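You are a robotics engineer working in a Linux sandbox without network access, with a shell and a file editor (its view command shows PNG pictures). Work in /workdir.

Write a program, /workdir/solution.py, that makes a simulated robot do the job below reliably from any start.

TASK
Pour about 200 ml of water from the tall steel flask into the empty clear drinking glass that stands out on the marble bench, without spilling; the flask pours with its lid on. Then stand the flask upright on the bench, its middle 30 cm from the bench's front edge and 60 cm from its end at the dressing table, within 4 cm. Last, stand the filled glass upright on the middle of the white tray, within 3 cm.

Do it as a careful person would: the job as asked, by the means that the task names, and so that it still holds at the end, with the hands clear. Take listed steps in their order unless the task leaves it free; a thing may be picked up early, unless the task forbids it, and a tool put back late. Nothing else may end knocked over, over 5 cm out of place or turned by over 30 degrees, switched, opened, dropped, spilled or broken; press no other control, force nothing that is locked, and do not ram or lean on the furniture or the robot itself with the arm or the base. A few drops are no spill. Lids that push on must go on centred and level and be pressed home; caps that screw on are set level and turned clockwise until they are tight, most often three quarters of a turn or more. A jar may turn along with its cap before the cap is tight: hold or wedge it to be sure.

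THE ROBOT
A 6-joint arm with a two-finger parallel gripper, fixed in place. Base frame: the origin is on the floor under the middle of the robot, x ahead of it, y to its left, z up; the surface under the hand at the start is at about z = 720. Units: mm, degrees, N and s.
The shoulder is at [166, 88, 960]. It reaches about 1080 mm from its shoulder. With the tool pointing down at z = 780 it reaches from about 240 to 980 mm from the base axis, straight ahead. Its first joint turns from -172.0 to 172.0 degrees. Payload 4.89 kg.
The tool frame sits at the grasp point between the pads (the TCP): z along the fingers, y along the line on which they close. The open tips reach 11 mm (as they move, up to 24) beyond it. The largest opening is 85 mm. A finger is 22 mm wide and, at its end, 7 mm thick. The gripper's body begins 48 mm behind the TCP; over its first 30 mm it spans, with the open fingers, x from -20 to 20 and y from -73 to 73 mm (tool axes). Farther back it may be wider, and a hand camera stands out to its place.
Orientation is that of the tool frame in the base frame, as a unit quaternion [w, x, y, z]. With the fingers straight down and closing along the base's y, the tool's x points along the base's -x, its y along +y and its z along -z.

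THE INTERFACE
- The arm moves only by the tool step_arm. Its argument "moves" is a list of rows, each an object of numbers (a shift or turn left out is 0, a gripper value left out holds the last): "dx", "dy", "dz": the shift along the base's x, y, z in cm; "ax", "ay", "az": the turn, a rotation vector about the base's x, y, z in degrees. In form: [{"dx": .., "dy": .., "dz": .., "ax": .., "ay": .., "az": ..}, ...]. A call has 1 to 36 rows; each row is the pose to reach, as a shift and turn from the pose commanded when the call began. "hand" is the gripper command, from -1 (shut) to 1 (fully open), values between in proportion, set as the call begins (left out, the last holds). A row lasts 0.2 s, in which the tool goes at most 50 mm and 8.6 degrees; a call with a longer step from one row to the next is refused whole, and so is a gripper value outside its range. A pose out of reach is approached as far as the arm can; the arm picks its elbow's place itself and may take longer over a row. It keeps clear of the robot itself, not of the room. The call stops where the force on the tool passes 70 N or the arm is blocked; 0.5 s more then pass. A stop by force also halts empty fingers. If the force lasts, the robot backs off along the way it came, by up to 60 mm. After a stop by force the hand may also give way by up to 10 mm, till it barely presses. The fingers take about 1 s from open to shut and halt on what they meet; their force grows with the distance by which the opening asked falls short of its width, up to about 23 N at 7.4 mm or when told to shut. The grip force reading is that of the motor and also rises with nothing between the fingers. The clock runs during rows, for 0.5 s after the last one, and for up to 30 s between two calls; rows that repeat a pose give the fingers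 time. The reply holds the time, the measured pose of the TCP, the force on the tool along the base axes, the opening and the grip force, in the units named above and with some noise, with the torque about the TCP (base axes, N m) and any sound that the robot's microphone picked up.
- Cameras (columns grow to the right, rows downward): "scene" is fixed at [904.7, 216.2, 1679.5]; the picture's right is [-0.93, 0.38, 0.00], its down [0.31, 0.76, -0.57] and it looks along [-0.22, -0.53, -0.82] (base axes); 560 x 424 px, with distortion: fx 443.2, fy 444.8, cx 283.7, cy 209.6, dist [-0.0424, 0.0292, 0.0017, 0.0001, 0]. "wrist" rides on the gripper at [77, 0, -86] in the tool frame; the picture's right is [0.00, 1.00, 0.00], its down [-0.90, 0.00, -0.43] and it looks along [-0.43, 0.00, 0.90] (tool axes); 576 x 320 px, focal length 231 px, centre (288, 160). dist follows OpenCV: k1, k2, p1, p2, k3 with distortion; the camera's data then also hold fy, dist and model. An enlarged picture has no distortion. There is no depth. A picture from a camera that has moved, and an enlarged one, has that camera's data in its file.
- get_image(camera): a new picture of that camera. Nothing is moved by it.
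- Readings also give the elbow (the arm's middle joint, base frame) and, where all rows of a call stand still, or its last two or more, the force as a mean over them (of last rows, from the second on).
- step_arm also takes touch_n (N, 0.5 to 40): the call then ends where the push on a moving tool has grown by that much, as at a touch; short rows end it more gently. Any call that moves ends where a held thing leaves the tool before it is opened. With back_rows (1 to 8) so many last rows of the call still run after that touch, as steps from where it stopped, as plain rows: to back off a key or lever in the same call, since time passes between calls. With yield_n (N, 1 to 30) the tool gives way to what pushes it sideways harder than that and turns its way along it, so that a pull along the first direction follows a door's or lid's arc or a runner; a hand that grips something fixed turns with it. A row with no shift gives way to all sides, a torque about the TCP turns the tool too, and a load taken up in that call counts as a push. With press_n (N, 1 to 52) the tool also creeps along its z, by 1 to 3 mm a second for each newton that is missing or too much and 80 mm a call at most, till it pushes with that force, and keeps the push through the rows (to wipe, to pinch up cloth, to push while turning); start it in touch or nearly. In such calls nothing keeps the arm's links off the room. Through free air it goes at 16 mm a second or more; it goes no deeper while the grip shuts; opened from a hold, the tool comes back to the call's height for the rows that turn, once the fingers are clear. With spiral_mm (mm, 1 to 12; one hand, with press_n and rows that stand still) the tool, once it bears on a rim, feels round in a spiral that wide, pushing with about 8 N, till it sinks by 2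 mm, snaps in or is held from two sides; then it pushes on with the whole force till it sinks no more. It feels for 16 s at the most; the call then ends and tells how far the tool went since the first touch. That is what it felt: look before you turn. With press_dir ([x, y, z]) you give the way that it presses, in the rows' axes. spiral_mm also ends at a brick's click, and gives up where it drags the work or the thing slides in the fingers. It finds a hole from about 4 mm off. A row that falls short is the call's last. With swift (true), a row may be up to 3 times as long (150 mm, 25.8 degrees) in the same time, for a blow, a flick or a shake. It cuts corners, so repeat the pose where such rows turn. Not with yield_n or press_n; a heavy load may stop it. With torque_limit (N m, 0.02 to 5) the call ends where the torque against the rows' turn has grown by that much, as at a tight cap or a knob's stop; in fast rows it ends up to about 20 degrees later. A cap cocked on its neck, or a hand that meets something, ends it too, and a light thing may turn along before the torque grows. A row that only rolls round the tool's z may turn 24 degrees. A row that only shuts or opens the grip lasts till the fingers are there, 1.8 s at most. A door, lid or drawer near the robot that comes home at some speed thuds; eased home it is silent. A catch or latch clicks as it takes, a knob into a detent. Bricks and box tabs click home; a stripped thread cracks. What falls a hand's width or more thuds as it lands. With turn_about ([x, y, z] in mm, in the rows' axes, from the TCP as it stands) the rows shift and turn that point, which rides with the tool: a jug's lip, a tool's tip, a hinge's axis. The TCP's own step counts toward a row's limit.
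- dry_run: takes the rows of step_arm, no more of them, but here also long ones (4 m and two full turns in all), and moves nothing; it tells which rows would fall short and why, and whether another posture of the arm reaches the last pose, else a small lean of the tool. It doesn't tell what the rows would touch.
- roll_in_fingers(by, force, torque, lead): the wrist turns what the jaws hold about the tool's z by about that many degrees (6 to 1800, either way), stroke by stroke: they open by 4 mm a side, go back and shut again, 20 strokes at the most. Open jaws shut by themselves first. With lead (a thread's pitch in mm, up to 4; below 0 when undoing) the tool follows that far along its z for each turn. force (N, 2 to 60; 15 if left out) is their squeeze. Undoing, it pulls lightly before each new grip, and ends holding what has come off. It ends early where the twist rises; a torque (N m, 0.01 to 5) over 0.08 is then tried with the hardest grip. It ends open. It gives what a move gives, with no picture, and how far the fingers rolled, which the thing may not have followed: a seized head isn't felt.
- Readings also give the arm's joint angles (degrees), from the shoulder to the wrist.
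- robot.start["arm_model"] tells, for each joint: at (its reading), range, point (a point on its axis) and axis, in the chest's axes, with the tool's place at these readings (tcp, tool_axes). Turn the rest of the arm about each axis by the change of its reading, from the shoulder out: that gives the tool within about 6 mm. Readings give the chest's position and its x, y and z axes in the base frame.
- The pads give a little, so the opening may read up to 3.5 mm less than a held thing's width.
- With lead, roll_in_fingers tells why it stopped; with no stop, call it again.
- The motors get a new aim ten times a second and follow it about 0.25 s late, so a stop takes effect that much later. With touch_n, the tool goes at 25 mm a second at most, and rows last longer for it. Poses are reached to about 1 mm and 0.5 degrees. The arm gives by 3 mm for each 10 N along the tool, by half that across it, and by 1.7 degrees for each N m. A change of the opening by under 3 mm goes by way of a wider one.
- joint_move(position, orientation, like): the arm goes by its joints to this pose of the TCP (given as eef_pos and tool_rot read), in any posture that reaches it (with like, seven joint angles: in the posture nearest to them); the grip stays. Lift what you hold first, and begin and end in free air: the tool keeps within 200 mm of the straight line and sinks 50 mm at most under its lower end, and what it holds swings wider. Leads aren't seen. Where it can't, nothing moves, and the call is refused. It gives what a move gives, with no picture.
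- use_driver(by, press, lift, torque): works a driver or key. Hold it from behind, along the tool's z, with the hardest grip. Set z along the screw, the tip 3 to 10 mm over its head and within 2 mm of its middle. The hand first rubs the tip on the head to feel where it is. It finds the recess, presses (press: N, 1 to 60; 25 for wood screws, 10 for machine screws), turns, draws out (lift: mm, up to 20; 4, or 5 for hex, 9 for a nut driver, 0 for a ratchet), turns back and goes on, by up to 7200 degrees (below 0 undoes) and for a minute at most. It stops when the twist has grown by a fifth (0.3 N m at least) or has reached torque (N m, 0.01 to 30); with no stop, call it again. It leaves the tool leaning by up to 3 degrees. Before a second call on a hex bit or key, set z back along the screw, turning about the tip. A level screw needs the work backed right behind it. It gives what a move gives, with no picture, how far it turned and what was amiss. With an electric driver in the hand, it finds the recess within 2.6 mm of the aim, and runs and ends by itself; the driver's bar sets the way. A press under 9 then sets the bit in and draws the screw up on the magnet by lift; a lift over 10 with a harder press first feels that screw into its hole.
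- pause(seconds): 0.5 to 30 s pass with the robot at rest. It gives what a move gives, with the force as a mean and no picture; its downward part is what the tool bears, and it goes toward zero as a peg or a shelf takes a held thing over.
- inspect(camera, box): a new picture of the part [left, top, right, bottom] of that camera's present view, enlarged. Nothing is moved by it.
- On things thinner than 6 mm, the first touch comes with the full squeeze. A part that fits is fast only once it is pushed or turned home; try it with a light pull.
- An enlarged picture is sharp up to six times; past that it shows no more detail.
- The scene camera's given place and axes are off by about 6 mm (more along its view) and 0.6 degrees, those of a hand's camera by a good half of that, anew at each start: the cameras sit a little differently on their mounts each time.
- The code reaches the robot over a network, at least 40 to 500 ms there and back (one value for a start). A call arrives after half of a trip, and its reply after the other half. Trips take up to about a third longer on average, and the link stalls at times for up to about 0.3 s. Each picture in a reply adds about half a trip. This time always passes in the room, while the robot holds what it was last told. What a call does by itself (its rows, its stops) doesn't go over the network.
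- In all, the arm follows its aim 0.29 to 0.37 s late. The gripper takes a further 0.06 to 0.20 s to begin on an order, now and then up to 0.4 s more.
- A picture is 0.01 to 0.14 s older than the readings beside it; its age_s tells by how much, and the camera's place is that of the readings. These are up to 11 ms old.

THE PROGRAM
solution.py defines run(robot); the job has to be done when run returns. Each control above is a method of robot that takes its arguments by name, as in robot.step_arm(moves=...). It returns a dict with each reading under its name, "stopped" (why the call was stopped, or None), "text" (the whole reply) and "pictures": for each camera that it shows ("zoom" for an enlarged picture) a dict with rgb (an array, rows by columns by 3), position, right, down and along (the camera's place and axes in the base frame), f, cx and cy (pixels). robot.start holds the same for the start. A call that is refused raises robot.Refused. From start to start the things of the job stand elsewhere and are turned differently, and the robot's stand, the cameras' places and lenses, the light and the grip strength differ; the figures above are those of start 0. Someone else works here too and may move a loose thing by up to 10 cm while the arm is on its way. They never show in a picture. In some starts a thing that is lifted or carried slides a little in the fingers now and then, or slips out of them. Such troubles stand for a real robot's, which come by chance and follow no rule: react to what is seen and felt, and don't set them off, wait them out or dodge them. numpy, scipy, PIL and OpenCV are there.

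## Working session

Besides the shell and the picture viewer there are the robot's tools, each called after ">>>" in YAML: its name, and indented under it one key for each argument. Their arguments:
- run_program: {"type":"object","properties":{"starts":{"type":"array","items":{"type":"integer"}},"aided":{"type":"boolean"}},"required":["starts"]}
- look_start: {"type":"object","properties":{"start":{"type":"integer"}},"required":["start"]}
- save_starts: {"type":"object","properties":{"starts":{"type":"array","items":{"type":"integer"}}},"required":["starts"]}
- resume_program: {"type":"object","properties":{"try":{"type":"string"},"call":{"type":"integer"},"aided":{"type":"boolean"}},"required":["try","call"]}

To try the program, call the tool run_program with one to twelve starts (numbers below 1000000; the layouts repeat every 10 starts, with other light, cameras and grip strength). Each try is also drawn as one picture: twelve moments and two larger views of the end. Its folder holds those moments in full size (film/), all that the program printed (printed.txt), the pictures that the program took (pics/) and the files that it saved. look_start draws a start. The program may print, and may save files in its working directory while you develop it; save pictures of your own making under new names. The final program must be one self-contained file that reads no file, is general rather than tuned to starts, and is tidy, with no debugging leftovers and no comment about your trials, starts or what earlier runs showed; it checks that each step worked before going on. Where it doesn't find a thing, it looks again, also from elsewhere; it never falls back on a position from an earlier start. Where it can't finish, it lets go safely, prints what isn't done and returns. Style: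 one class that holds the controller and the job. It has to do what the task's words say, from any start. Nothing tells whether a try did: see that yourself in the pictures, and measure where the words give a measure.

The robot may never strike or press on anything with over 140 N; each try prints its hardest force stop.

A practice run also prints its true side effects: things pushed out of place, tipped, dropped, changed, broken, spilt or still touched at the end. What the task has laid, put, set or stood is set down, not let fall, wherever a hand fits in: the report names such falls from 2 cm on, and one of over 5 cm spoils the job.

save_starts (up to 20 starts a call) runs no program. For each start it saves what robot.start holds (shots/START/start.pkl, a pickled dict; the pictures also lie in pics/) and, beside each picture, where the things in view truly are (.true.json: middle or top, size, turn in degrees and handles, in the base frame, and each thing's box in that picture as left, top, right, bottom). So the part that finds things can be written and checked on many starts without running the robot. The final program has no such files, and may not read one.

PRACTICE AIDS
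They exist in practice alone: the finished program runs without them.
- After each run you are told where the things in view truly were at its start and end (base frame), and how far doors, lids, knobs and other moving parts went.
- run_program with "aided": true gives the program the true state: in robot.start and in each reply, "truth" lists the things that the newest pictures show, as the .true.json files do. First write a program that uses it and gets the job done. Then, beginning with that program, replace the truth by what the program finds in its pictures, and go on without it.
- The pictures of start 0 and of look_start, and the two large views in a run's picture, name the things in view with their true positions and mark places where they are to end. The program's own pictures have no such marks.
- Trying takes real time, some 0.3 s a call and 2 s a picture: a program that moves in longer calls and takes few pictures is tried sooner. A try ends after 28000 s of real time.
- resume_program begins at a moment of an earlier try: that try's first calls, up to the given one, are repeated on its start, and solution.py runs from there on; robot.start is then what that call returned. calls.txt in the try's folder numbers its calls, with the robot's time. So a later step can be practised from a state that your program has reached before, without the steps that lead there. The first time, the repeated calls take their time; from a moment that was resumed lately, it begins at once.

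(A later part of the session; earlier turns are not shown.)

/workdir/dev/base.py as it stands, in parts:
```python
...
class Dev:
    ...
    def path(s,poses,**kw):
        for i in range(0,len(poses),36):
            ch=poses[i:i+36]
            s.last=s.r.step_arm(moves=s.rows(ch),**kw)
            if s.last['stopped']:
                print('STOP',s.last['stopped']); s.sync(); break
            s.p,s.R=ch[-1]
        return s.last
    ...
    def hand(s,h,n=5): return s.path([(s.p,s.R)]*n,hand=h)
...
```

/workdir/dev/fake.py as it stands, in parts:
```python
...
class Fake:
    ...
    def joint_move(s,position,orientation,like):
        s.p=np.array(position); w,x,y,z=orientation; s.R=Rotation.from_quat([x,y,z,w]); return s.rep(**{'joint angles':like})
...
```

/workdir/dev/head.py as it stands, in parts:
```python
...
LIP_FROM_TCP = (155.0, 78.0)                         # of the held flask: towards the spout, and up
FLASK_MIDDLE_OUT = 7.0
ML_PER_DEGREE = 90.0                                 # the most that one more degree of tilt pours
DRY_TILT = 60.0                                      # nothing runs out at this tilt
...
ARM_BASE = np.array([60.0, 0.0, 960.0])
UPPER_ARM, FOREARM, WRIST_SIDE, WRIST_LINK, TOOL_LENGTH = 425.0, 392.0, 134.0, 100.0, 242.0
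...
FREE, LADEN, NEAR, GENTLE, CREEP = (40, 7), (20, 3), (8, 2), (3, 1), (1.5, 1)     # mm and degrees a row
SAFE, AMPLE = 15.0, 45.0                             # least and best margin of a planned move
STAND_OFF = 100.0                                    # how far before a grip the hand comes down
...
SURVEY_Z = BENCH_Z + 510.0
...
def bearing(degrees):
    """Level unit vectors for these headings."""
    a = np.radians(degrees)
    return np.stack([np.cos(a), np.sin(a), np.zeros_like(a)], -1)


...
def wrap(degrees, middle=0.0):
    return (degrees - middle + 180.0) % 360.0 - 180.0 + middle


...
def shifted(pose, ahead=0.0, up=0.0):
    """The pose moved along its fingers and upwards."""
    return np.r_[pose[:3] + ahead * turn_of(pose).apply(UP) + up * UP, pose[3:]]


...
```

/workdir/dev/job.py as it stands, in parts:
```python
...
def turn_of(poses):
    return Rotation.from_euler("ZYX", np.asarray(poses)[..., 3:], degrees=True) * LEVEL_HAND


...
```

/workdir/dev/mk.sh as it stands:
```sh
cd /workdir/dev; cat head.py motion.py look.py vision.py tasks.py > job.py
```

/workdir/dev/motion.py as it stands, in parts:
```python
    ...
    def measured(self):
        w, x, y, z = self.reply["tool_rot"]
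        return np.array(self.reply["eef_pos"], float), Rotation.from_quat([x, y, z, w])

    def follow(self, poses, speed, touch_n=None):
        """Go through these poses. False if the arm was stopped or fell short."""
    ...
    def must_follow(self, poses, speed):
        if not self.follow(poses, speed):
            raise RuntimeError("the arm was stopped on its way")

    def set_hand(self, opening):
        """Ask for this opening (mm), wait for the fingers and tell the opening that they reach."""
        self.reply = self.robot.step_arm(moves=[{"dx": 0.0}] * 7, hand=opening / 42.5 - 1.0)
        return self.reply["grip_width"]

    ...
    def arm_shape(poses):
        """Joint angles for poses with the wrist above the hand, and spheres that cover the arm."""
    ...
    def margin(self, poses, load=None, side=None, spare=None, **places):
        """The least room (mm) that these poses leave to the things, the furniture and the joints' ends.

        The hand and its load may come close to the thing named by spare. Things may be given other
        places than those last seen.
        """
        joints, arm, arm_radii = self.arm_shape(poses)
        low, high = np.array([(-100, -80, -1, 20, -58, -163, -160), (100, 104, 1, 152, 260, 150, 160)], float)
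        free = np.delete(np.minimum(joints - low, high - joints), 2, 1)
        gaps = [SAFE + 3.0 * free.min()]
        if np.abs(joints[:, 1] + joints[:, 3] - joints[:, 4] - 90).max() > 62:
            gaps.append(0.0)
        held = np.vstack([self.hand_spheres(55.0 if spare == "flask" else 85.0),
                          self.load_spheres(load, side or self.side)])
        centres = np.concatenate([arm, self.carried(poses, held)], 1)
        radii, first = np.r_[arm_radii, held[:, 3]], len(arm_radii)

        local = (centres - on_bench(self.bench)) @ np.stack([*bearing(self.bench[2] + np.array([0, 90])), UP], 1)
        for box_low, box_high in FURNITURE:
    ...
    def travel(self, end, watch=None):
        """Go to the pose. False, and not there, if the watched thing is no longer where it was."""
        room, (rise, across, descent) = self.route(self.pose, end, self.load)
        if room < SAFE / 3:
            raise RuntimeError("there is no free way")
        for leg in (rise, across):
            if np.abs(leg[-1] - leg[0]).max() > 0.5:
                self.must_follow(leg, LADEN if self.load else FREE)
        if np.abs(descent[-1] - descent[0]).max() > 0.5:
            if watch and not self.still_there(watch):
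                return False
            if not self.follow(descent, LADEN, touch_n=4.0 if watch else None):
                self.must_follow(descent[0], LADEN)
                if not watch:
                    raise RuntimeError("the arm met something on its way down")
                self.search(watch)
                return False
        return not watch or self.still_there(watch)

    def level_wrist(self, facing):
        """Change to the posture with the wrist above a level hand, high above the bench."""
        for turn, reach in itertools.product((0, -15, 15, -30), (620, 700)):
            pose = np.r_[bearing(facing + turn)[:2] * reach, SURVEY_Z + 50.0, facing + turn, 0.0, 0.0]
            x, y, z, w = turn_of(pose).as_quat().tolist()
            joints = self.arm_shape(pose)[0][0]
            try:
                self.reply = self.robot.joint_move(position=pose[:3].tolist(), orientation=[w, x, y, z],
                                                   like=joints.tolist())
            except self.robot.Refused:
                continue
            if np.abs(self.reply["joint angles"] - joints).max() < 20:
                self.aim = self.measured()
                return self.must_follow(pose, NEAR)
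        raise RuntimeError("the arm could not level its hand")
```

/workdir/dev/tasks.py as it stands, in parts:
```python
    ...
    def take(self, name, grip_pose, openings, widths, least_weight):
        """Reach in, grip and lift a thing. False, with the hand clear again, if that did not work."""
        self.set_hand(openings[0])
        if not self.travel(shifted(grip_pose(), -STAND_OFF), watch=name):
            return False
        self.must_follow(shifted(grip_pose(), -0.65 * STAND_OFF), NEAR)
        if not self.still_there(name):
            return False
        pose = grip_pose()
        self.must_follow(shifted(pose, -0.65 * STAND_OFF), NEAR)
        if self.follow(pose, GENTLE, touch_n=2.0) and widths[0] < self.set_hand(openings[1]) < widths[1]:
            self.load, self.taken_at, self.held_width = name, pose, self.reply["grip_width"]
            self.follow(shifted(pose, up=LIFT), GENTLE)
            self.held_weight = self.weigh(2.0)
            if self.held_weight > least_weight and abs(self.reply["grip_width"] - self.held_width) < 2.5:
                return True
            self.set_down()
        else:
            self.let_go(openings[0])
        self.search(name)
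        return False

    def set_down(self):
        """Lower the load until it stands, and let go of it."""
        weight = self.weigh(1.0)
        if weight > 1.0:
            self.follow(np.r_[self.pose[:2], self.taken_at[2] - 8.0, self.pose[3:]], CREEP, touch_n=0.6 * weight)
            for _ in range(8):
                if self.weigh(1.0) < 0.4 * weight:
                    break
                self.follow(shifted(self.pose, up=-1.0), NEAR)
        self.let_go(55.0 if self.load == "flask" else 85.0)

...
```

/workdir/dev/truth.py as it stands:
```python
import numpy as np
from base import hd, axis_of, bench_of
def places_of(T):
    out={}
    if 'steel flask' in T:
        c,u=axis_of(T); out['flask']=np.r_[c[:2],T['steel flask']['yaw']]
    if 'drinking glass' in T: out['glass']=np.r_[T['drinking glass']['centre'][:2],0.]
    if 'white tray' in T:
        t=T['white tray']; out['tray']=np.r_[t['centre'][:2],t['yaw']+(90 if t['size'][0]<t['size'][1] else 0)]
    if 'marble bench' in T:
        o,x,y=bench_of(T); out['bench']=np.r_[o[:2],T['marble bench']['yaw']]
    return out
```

```bash
cd /workdir/dev; cat > /tmp/a.py <<'E'
import pickle,sys; sys.path.insert(0,'/workdir/dev')
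from job import *
np.set_printoptions(precision=2,suppress=True,linewidth=200)
for s in (26,20,24):
    D=pickle.load(open(f'/workdir/runs/018_start{s}/dump.pkl','rb'))
    print(s)
    for L in D['looks']:
        if L['load']: continue
        p,R=L['measured']
        print(L['n'],L['pose'],p-L['pose'][:3],(turn_of(L['pose']).inv()*R).as_rotvec(degrees=True))
E
python /tmp/a.py; grep -n joint_move ../runs/018_start26/printed.txt; cat fake.py
```

```text
26
3 [ 497.88   45.99 1230.    -44.72   85.    180.  ] [0.22 0.51 0.6 ] [-0.45 -0.02  0.11]
5 [ 384.58 -319.53 1230.      5.28   85.    180.  ] [0.52 0.23 0.5 ] [-0.12 -0.05 -0.22]
10 [ 432.9  -386.   1230.    -51.72   35.      0.  ] [0.5 0.  0.9] [-0.02 -0.36  0.07]
13 [ 555.8  -317.31 1230.     -4.72   28.    -35.  ] [-0.    0.11  0.4 ] [-0.37 -0.19  0.02]
16 [ 659.48   26.23 1230.    -47.72   35.     20.  ] [-0.18  1.17  0.6 ] [-0.28 -0.48 -0.15]
19 [ 559.75  -16.83 1230.     -1.72   35.      0.  ] [-0.55 -0.17  0.9 ] [-0.19 -0.23 -0.15]
24 [ 669.77 -482.25 1150.     -5.      0.    -90.  ] [-1.07  0.85 -1.6 ] [-0.23 -0.39  0.01]
27 [ 669.77 -482.25 1001.     -5.      0.    -90.  ] [-0.47 -0.95 -0.8 ] [-0.23 -0.39  0.01]
37 [ 682.15 -438.52 1190.    -40.     25.      0.  ] [-0.45  0.32  0.3 ] [-0.41 -0.19 -0.21]
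39 [ 682.15 -438.52 1190.    -40.     25.      0.  ] [-0.45  0.32  0.3 ] [-0.41 -0.19 -0.21]
44 [ 738.55 -407.   1150.    -33.      0.    -90.  ] [-0.75 -0.1   0.5 ] [-0.03 -0.35 -0.11]
47 [ 738.55 -407.   1001.    -33.      0.    -90.  ] [-0.55  0.4  -0.2 ] [-0.07 -0.43 -0.04]
56 [ 699.55 -425.39 1190.    -40.     25.      0.  ] [0.15 0.59 0.2 ] [-0.44 -0.42  0.15]
58 [ 699.55 -425.39 1190.    -40.     25.      0.  ] [0.15 0.59 0.2 ] [-0.44 -0.42  0.15]
63 [ 732.33 -557.22 1150.    -31.      0.     90.  ] [-0.43  0.32  0.9 ] [-0.4  -0.44 -0.05]
66 [ 732.33 -557.22  932.    -31.      0.     90.  ] [-1.03  1.22  0.3 ] [-0.37 -0.33 -0.16]
69 [ 762.33 -575.24  932.    -31.      0.     90.  ] [-0.13  0.74  0.2 ] [-0.37 -0.33 -0.16]
158 [ 420.22 -420.77  941.34  -30.      0.     90.  ] [-0.82 -2.83 -0.44] [-0.33 -0.64 -0.74]
163 [ 399.06 -286.67 1190.    -40.     25.      0.  ] [-1.16 -1.93 -0.1 ] [-0.36 -0.54 -0.71]
20
3 [ 446.97 -224.1  1230.    -76.63   85.    180.  ] [ 0.93 -1.    0.2 ] [-0.14  0.01  0.21]
5 [ 157.59 -474.52 1230.    -26.63   85.    180.  ] [-0.49 -0.68 -0.1 ] [-0.13 -0.04  0.  ]
10 [ 163.48 -556.48 1230.    -83.63   35.      0.  ] [ 0.92 -0.02 -1.9 ] [0.42 0.1  0.01]
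13 [ 304.12 -563.13 1230.    -36.63   28.    -35.  ] [ 0.08  0.63 -0.3 ] [ 0.04 -0.05 -0.02]
16 [ 573.7  -326.29 1230.    -79.63   35.     20.  ] [-1.7   1.09 -1.2 ] [-0.01 -0.13 -0.02]
19 [ 466.28 -310.13 1230.    -33.63   35.      0.  ] [-1.38 -0.17  0.3 ] [ 0.23 -0.02 -0.07]
24 [ 547.86 -363.39 1150.    -83.      0.     90.  ] [-0.96  0.69  0.  ] [ 0.17 -0.05  0.07]
27 [ 547.86 -363.39  990.    -83.      0.     90.  ] [-0.16 -0.81 -1.9 ] [ 0.32 -0.13 -0.02]
36 [ 555.91 -362.56 1190.    -60.     25.      0.  ] [-0.11  0.76 -0.9 ] [0.33 0.06 0.15]
41 [ 476.76 -456.88 1190.    -20.     25.      0.  ] [ 0.04 -0.12  0.  ] [ 0.06 -0.04 -0.03]
46 [ 551.04 -436.67 1150.    -86.      0.     90.  ] [ 0.26  1.17 -0.2 ] [ 0.   -0.13  0.08]
49 [ 551.04 -436.67  932.    -86.      0.     90.  ] [-0.74 -0.33 -0.8 ] [ 0.09 -0.22  0.16]
52 [ 553.48 -471.58  932.    -86.      0.     90.  ] [-0.28 -0.02 -0.4 ] [ 0.09 -0.22  0.16]
115 [ 429.22 -405.18  933.12  -30.      0.     90.  ] [-1.52 -3.82 -0.02] [ 0.22 -0.02 -0.59]
117 [ 429.22 -405.18  933.12  -30.      0.     90.  ] [-1.52 -3.82 -0.02] [ 0.22 -0.02 -0.59]
122 [ 645.03  -87.8  1150.    -20.      0.      0.  ] [-1.23 -3.1  -0.9 ] [-0.04 -0.18 -0.85]
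125 [645.03 -87.8  800.   -20.     0.     0.  ] [ 0.07 -1.5   0.8 ] [ 0.05 -0.11 -0.76]
128 [677.92 -99.77 800.   340.     0.     0.  ] [-1.12 -3.23  0.3 ] [-0.03 -0.1  -0.84]
167 [ 857.86 -277.44 1190.    -20.     25.      0.  ] [-1.16 -4.06  0.  ] [ 0.02  0.05 -0.6 ]
169 [ 857.86 -277.44 1190.    -20.     25.      0.  ] [-1.16 -4.06  0.  ] [ 0.02  0.05 -0.6 ]
171 [ 857.86 -277.44 1190.    -20.     25.      0.  ] [-1.16 -4.06  0.  ] [ 0.02  0.05 -0.6 ]
173 [ 857.86 -277.44 1190.    -20.     25.      0.  ] [-1.16 -4.06  0.  ] [ 0.02  0.05 -0.6 ]
24
3 [ 498.63   37.   1230.    -45.76   85.    180.  ] [ 1.87 -0.2   2.1 ] [ 0.12 -0.03  0.08]
5 [ 378.75 -326.42 1230.      4.24   85.    180.  ] [-0.65 -1.98 -2.5 ] [-0.16  0.06  0.  ]
10 [ 425.86 -393.75 1230.    -52.76   35.      0.  ] [ 0.74 -0.95 -0.1 ] [ 0.2  -0.22  0.02]
13 [ 549.98 -327.29 1230.     -5.76   28.    -35.  ] [ 0.42 -0.81 -0.6 ] [ 0.02 -0.38 -0.02]
16 [ 659.84   14.32 1230.    -48.76   35.     20.  ] [-0.54  0.58  0.1 ] [-0.18 -0.38  0.03]
19 [ 559.35  -26.93 1230.     -2.76   35.      0.  ] [0.35 0.53 0.5 ] [-0.33  0.03  0.17]
24 [ 716.11 -389.36 1150.    -34.      0.     90.  ] [-0.21 -0.04  2.  ] [ 0.   -0.21  0.18]
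27 [ 716.11 -389.36  932.    -34.      0.     90.  ] [ 1.09 -0.94 -0.9 ] [ 0.08 -0.17  0.14]
30 [ 745.12 -408.94  932.    -34.      0.     90.  ] [-0.12  0.74 -0.9 ] [ 0.   -0.21  0.18]
105 [ 532.59 -480.82  933.82   10.     -0.     90.  ] [ 0.41  0.02 -0.42] [ 0.01 -0.21  0.11]
107 [ 532.59 -480.82  933.82   10.     -0.     90.  ] [ 0.41  0.02 -0.42] [ 0.01 -0.21  0.11]
112 [ 467.91  -90.01 1150.    -50.      0.      0.  ] [ 0.79 -0.79  0.2 ] [ 0.06 -0.25  0.15]
115 [467.91 -90.01 809.88 -50.    15.     0.  ] [ 2.19 -0.89  0.52] [ 0.05 -0.2   0.26]
118 [ 489.64 -115.9   800.82  310.     15.      0.  ] [ 1.96 -0.9  -0.22] [ 0.04 -0.34  0.2 ]
161 [ 737.86  128.56 1190.    -20.     25.      0.  ] [ 1.64 -1.36  0.1 ] [ 0.4  -0.23  0.03]
166 [ 737.86    5.44 1190.     20.     25.      0.  ] [ 1.84 -1.04  0.3 ] [ 0.03 -0.23  0.38]
168 [ 737.86    5.44 1190.     20.     25.      0.  ] [ 1.84 -1.04  0.3 ] [ 0.03 -0.23  0.38]
170 [ 737.86    5.44 1190.     20.     25.      0.  ] [ 1.84 -1.04  0.3 ] [ 0.03 -0.23  0.38]
6:#6 t12 joint_move   p [583.7, -209.7, 1279.8] F [0.6, -0.2, 1.3] M [0.01, 0.02, 0.04] w 85.5 q5 -62 q6 0  
import sys,time; sys.path.insert(0,'/workdir/dev')
import numpy as np, job
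from job import *
from base import load_shot
from truth import places_of
np.set_printoptions(precision=0,suppress=True,linewidth=200)
class Fake:
    class Refused(Exception): pass
    def __init__(s,i):
        s.start,T=load_shot(i); s.P=places_of(T); s.p=np.array(s.start['eef_pos']); w,x,y,z=s.start['tool_rot']; s.R=Rotation.from_quat([x,y,z,w]); s.w=85; s.t=0; s.lost=0; s.calls=0
    def rep(s,**k):
        x,y,z,w=s.R.as_quat(); j=s.job; W=0; s.calls+=1
        if j.load and s.p[2]>j.taken_at[2]+8: W=17.7-s.lost if j.load=='flask' else 3.5
        if j.load=='flask':
            tilt=90-abs(j.pose[5]); s.lost=max(s.lost,(tilt-75)*.7)
        return dict(eef_pos=s.p,tool_rot=[w,x,y,z],contact_force=[0,0,-W],moment=[0,0,0],grip_width=s.w,stopped=None,**k)
    def step_arm(s,moves,hand=None,**k):
        A=np.array([[m.get(k,0) for k in ('dx','dy','dz','ax','ay','az')] for m in moves]); assert 1<=len(A)<=36
        P=np.vstack([[0,0,0],A[:,:3]*10]); R=Rotation.from_rotvec(np.vstack([[0,0,0],A[:,3:]]),degrees=True)
        assert np.linalg.norm(np.diff(P,axis=0),axis=1).max()<=50 and np.degrees((R[1:]*R[:-1].inv()).magnitude()).max()<=8.6
        s.p=s.p+P[-1]; s.R=R[-1]*s.R; s.t+=.2*len(A)+.5
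        if hand is not None:
            s.w=(hand+1)*42.5
            if s.w>80 and abs(s.p[2]-932)<1: s.w=75
            if s.w<5 and s.p[2]<850: s.w=68
        return s.rep()
    def joint_move(s,position,orientation,like):
        s.p=np.array(position); w,x,y,z=orientation; s.R=Rotation.from_quat([x,y,z,w]); return s.rep(**{'joint angles':like})
    def pause(s,seconds): s.t+=seconds; return s.rep()
class J(Job):
    def look(s,name=None,cameras=0): return []
    def calibrate(s,v): pass
    def find_bench(s,v): return s.robot.P['bench']
    def find(s,name,v,near=None): return s.robot.P[name].copy() if s.places[name] is None else s.places[name]
    def felt_lip(s): return np.array([-154,-s.side*81,-14.])
for n in 'plan_hook plan_pour plan_stand plan_serve plan_push'.split():
    def mk(n,f):
        def g(s,*a,**k):
            s.depth=getattr(s,'depth',0)+1; t=time.time(); r=f(s,*a,**k); s.depth-=1
            if s.depth==0 and V and (n!='plan_serve' or s.load): print('   ',n,'%.1fs'%(time.time()-t),[x if isinstance(x,tuple) else np.round(x).tolist() for x in r])
            return r
        return g
    setattr(J,n,mk(n,getattr(Job,n)))
V=True
if __name__=='__main__':
    a=sys.argv[1:]
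    if a[0]=='rand':
        V=False; rg=np.random.default_rng(int(a[1]))
        for k in range(int(a[2])):
            i=k%20; r=Fake(i); n=rg.choice(['flask','glass','tray']); d=bearing(rg.uniform(0,360))[:2]*rg.uniform(40,100); r.P[n][:2]+=d; r.P[n][2]+=rg.uniform(-20,20)
            print(i,n,d,end=' '); j=J(r); r.job=j; j.run()
    else:
      for i in map(int,a):
        r=Fake(i); j=J(r); r.job=j; t=time.time(); print(i); j.run(); print('    sim %.0f s, %d calls, cpu %.1f'%(r.t,r.calls,time.time()-t))
```

```bash
cd /workdir/dev; python - <<'E'
s=open('motion.py').read()
s=s.replace('''    def set_hand(self, opening):''','''    def swing_to(self, pose):
        """Go to the pose by the joints, with the wrist above the hand. False if the arm does not get there."""
        x, y, z, w = turn_of(pose).as_quat().tolist()
        joints = self.arm_shape(pose)[0][0]
        try:
            self.reply = self.robot.joint_move(position=pose[:3].tolist(), orientation=[w, x, y, z],
                                               like=joints.tolist())
        except self.robot.Refused:
            return False
        self.aim, self.pose = (pose[:3].copy(), turn_of(pose)), pose.copy()
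        return np.abs(self.reply["joint angles"] - joints).max() < 20

    def cross(self, leg, speed):
        """Follow a leg in free air. Where the wrist's axes line up and the arm falls short, use the joints."""
        if not self.follow(leg, speed):
            off = np.linalg.norm(leg[:, :3] - self.pose[:3], axis=1) + 4.0 * np.abs(wrap(leg[:, 3] - self.pose[3]))
            rest = leg[np.argmin(off):]
            rest = np.vstack([rest[np.abs(self.arm_shape(rest)[0][:, 5]) > 10.0], leg[-1]])
            if self.reply["stopped"] or not self.swing_to(rest[0]):
                raise RuntimeError("the arm was stopped on its way")
            self.must_follow(rest, speed)

    def set_hand(self, opening):''')
s=s.replace("                self.must_follow(leg, LADEN if self.load else FREE)","                self.cross(leg, LADEN if self.load else FREE)")
old=s[s.index('            pose = np.r_[bearing(facing + turn)[:2] * reach, SURVEY_Z + 50.0'):s.index('        raise RuntimeError("the arm could not level')]
s=s.replace(old,'''            if self.swing_to(np.r_[bearing(facing + turn)[:2] * reach, SURVEY_Z + 50.0, facing + turn, 0.0, 0.0]):
                return
''')
s=s.replace('''        gaps = [SAFE + 3.0 * free.min()]
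''','''        span = np.linalg.norm(arm[:, -5, :2] - ARM_BASE[:2], axis=1)
        gaps = [SAFE + min(3.0 * free.min(), 2.0 * np.abs(joints[:, 5]).min(), span.min() - WRIST_SIDE - 25.0)]
''')
open('motion.py','w').write(s)
s=open('tasks.py').read()
s=s.replace('''        pose = grip_pose()
        self.must_follow(shifted(pose, -0.65 * STAND_OFF), NEAR)
''','''        pose, self.aim = grip_pose(), (self.measured()[0], self.aim[1])
        self.must_follow(shifted(pose, -0.65 * STAND_OFF), NEAR)
''')
s=s.replace('''        if weight > 1.0:
            self.follow(np.r_''','''        if weight > 1.0:
            if self.load == "flask":                 # it may have swung in the fingers: bring it upright
                lever = 1000.0 * np.linalg.norm(self.reply["moment"][:2]) / weight
                lean = np.clip(LEAN_PER_MM * (UPRIGHT_LEVER - lever), 0.0, 7.0)
                self.follow(np.r_[self.pose[:5], self.side * (90.0 + lean)], GENTLE)
            self.follow(np.r_''')
open('tasks.py','w').write(s)
s=open('head.py').read()
s=s.replace('''FLASK_MIDDLE_OUT = 7.0
''','''UPRIGHT_LEVER, LEAN_PER_MM = 76.5, 0.39              # its weight's lever in the hand tells how it leans
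FLASK_MIDDLE_OUT = 7.0
''')
open('head.py','w').write(s)
E
sh mk.sh; python fake.py 0 1 2 3 4 5 6 7 8 9 | grep -v '^    plan_serve'
```

```text
0
    plan_hook 0.4s [1, 10]
    plan_push 0.1s [38.0, (0.0, 88.0, 270.0, 12.5, 45.0, (35.0, 24.0)), 20.0]
    plan_hook 0.4s [1, 0]
    plan_pour 0.1s [89.0, 350.0]
    plan_stand 0.2s [45.0, [548.0, -383.0, 240.0]]
Done: 192 ml poured, the flask at its place, the glass on the tray.
    sim 337 s, 117 calls, cpu 2.2
1
    plan_hook 1.5s [1, 20]
    plan_push 0.1s [43.0, (0.0, 88.0, 270.0, 12.5, 45.0, (35.0, 24.0)), 30.0]
    plan_hook 0.3s [1, 0]
    plan_pour 0.2s [89.0, 350.0]
    plan_stand 0.2s [45.0, [514.0, -490.0, 220.0]]
Done: 192 ml poured, the flask at its place, the glass on the tray.
    sim 333 s, 114 calls, cpu 3.0
2
    plan_hook 2.0s [1, 30]
    plan_push 0.1s [30.0, (0.0, 88.0, 270.0, 12.5, 45.0, (35.0, 24.0)), 40.0]
    plan_hook 0.5s [1, 0]
    plan_pour 0.2s [89.0, 310.0]
    plan_stand 0.2s [38.0, [481.0, -389.0, 180.0]]
Done: 192 ml poured, the flask at its place, the glass on the tray.
    sim 338 s, 115 calls, cpu 3.7
3
    plan_hook 0.5s [1, 0]
    plan_pour 0.1s [90.0, 310.0]
    plan_stand 0.1s [45.0, [548.0, -454.0, 240.0]]
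Done: 192 ml poured, the flask at its place, the glass on the tray.
    sim 297 s, 103 calls, cpu 1.4
4
    plan_hook 0.7s [1, 0]
    plan_pour 0.4s [75.0, 290.0]
    plan_stand 0.1s [45.0, [611.0, -383.0, 260.0]]
Done: 192 ml poured, the flask at its place, the glass on the tray.
    sim 305 s, 107 calls, cpu 2.0
5
    plan_hook 1.6s [-1, -10]
    plan_push 0.1s [28.0, (0.0, 88.0, 270.0, 12.5, 45.0, (35.0, 24.0)), 40.0]
    plan_hook 0.6s [-1, 0]
    plan_pour 0.3s [76.0, 320.0]
    plan_stand 0.2s [20.0, [517.0, -290.0, 180.0]]
Done: 192 ml poured, the flask at its place, the glass on the tray.
    sim 386 s, 149 calls, cpu 4.8
6
    plan_hook 1.4s [1, -40]
    plan_push 0.0s [45.0, (180.0, 66.0, 281.0, 10.0, 25.0, (26.0, 40.0)), 20.0]
    plan_hook 0.9s [1, -10]
    plan_push 0.1s [45.0, (180.0, 66.0, 281.0, 10.0, 25.0, (26.0, 40.0)), 20.0]
    plan_hook 0.5s [1, 0]
    plan_pour 0.2s [89.0, 30.0]
    plan_stand 0.2s [34.0, [548.0, -383.0, 240.0]]
Done: 192 ml poured, the flask at its place, the glass on the tray.
    sim 363 s, 126 calls, cpu 4.4
7
    plan_hook 0.6s [-1, 0]
    plan_pour 0.4s [78.0, 330.0]
    plan_stand 0.3s [29.0, [555.0, -244.0, 40.0]]
Done: 192 ml poured, the flask at its place, the glass on the tray.
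    sim 312 s, 109 calls, cpu 2.3
8
    plan_hook 0.3s [1, 0]
    plan_pour 0.2s [68.0, 30.0]
    plan_stand 0.2s [24.0, [512.0, -489.0, 240.0]]
Done: 192 ml poured, the flask at its place, the glass on the tray.
    sim 294 s, 98 calls, cpu 1.6
9
    plan_hook 0.6s [-1, 0]
    plan_pour 0.4s [91.0, 60.0]
    plan_stand 0.2s [45.0, [781.0, 79.0, 120.0]]
Done: 192 ml poured, the flask at its place, the glass on the tray.
    sim 301 s, 104 calls, cpu 1.9
```

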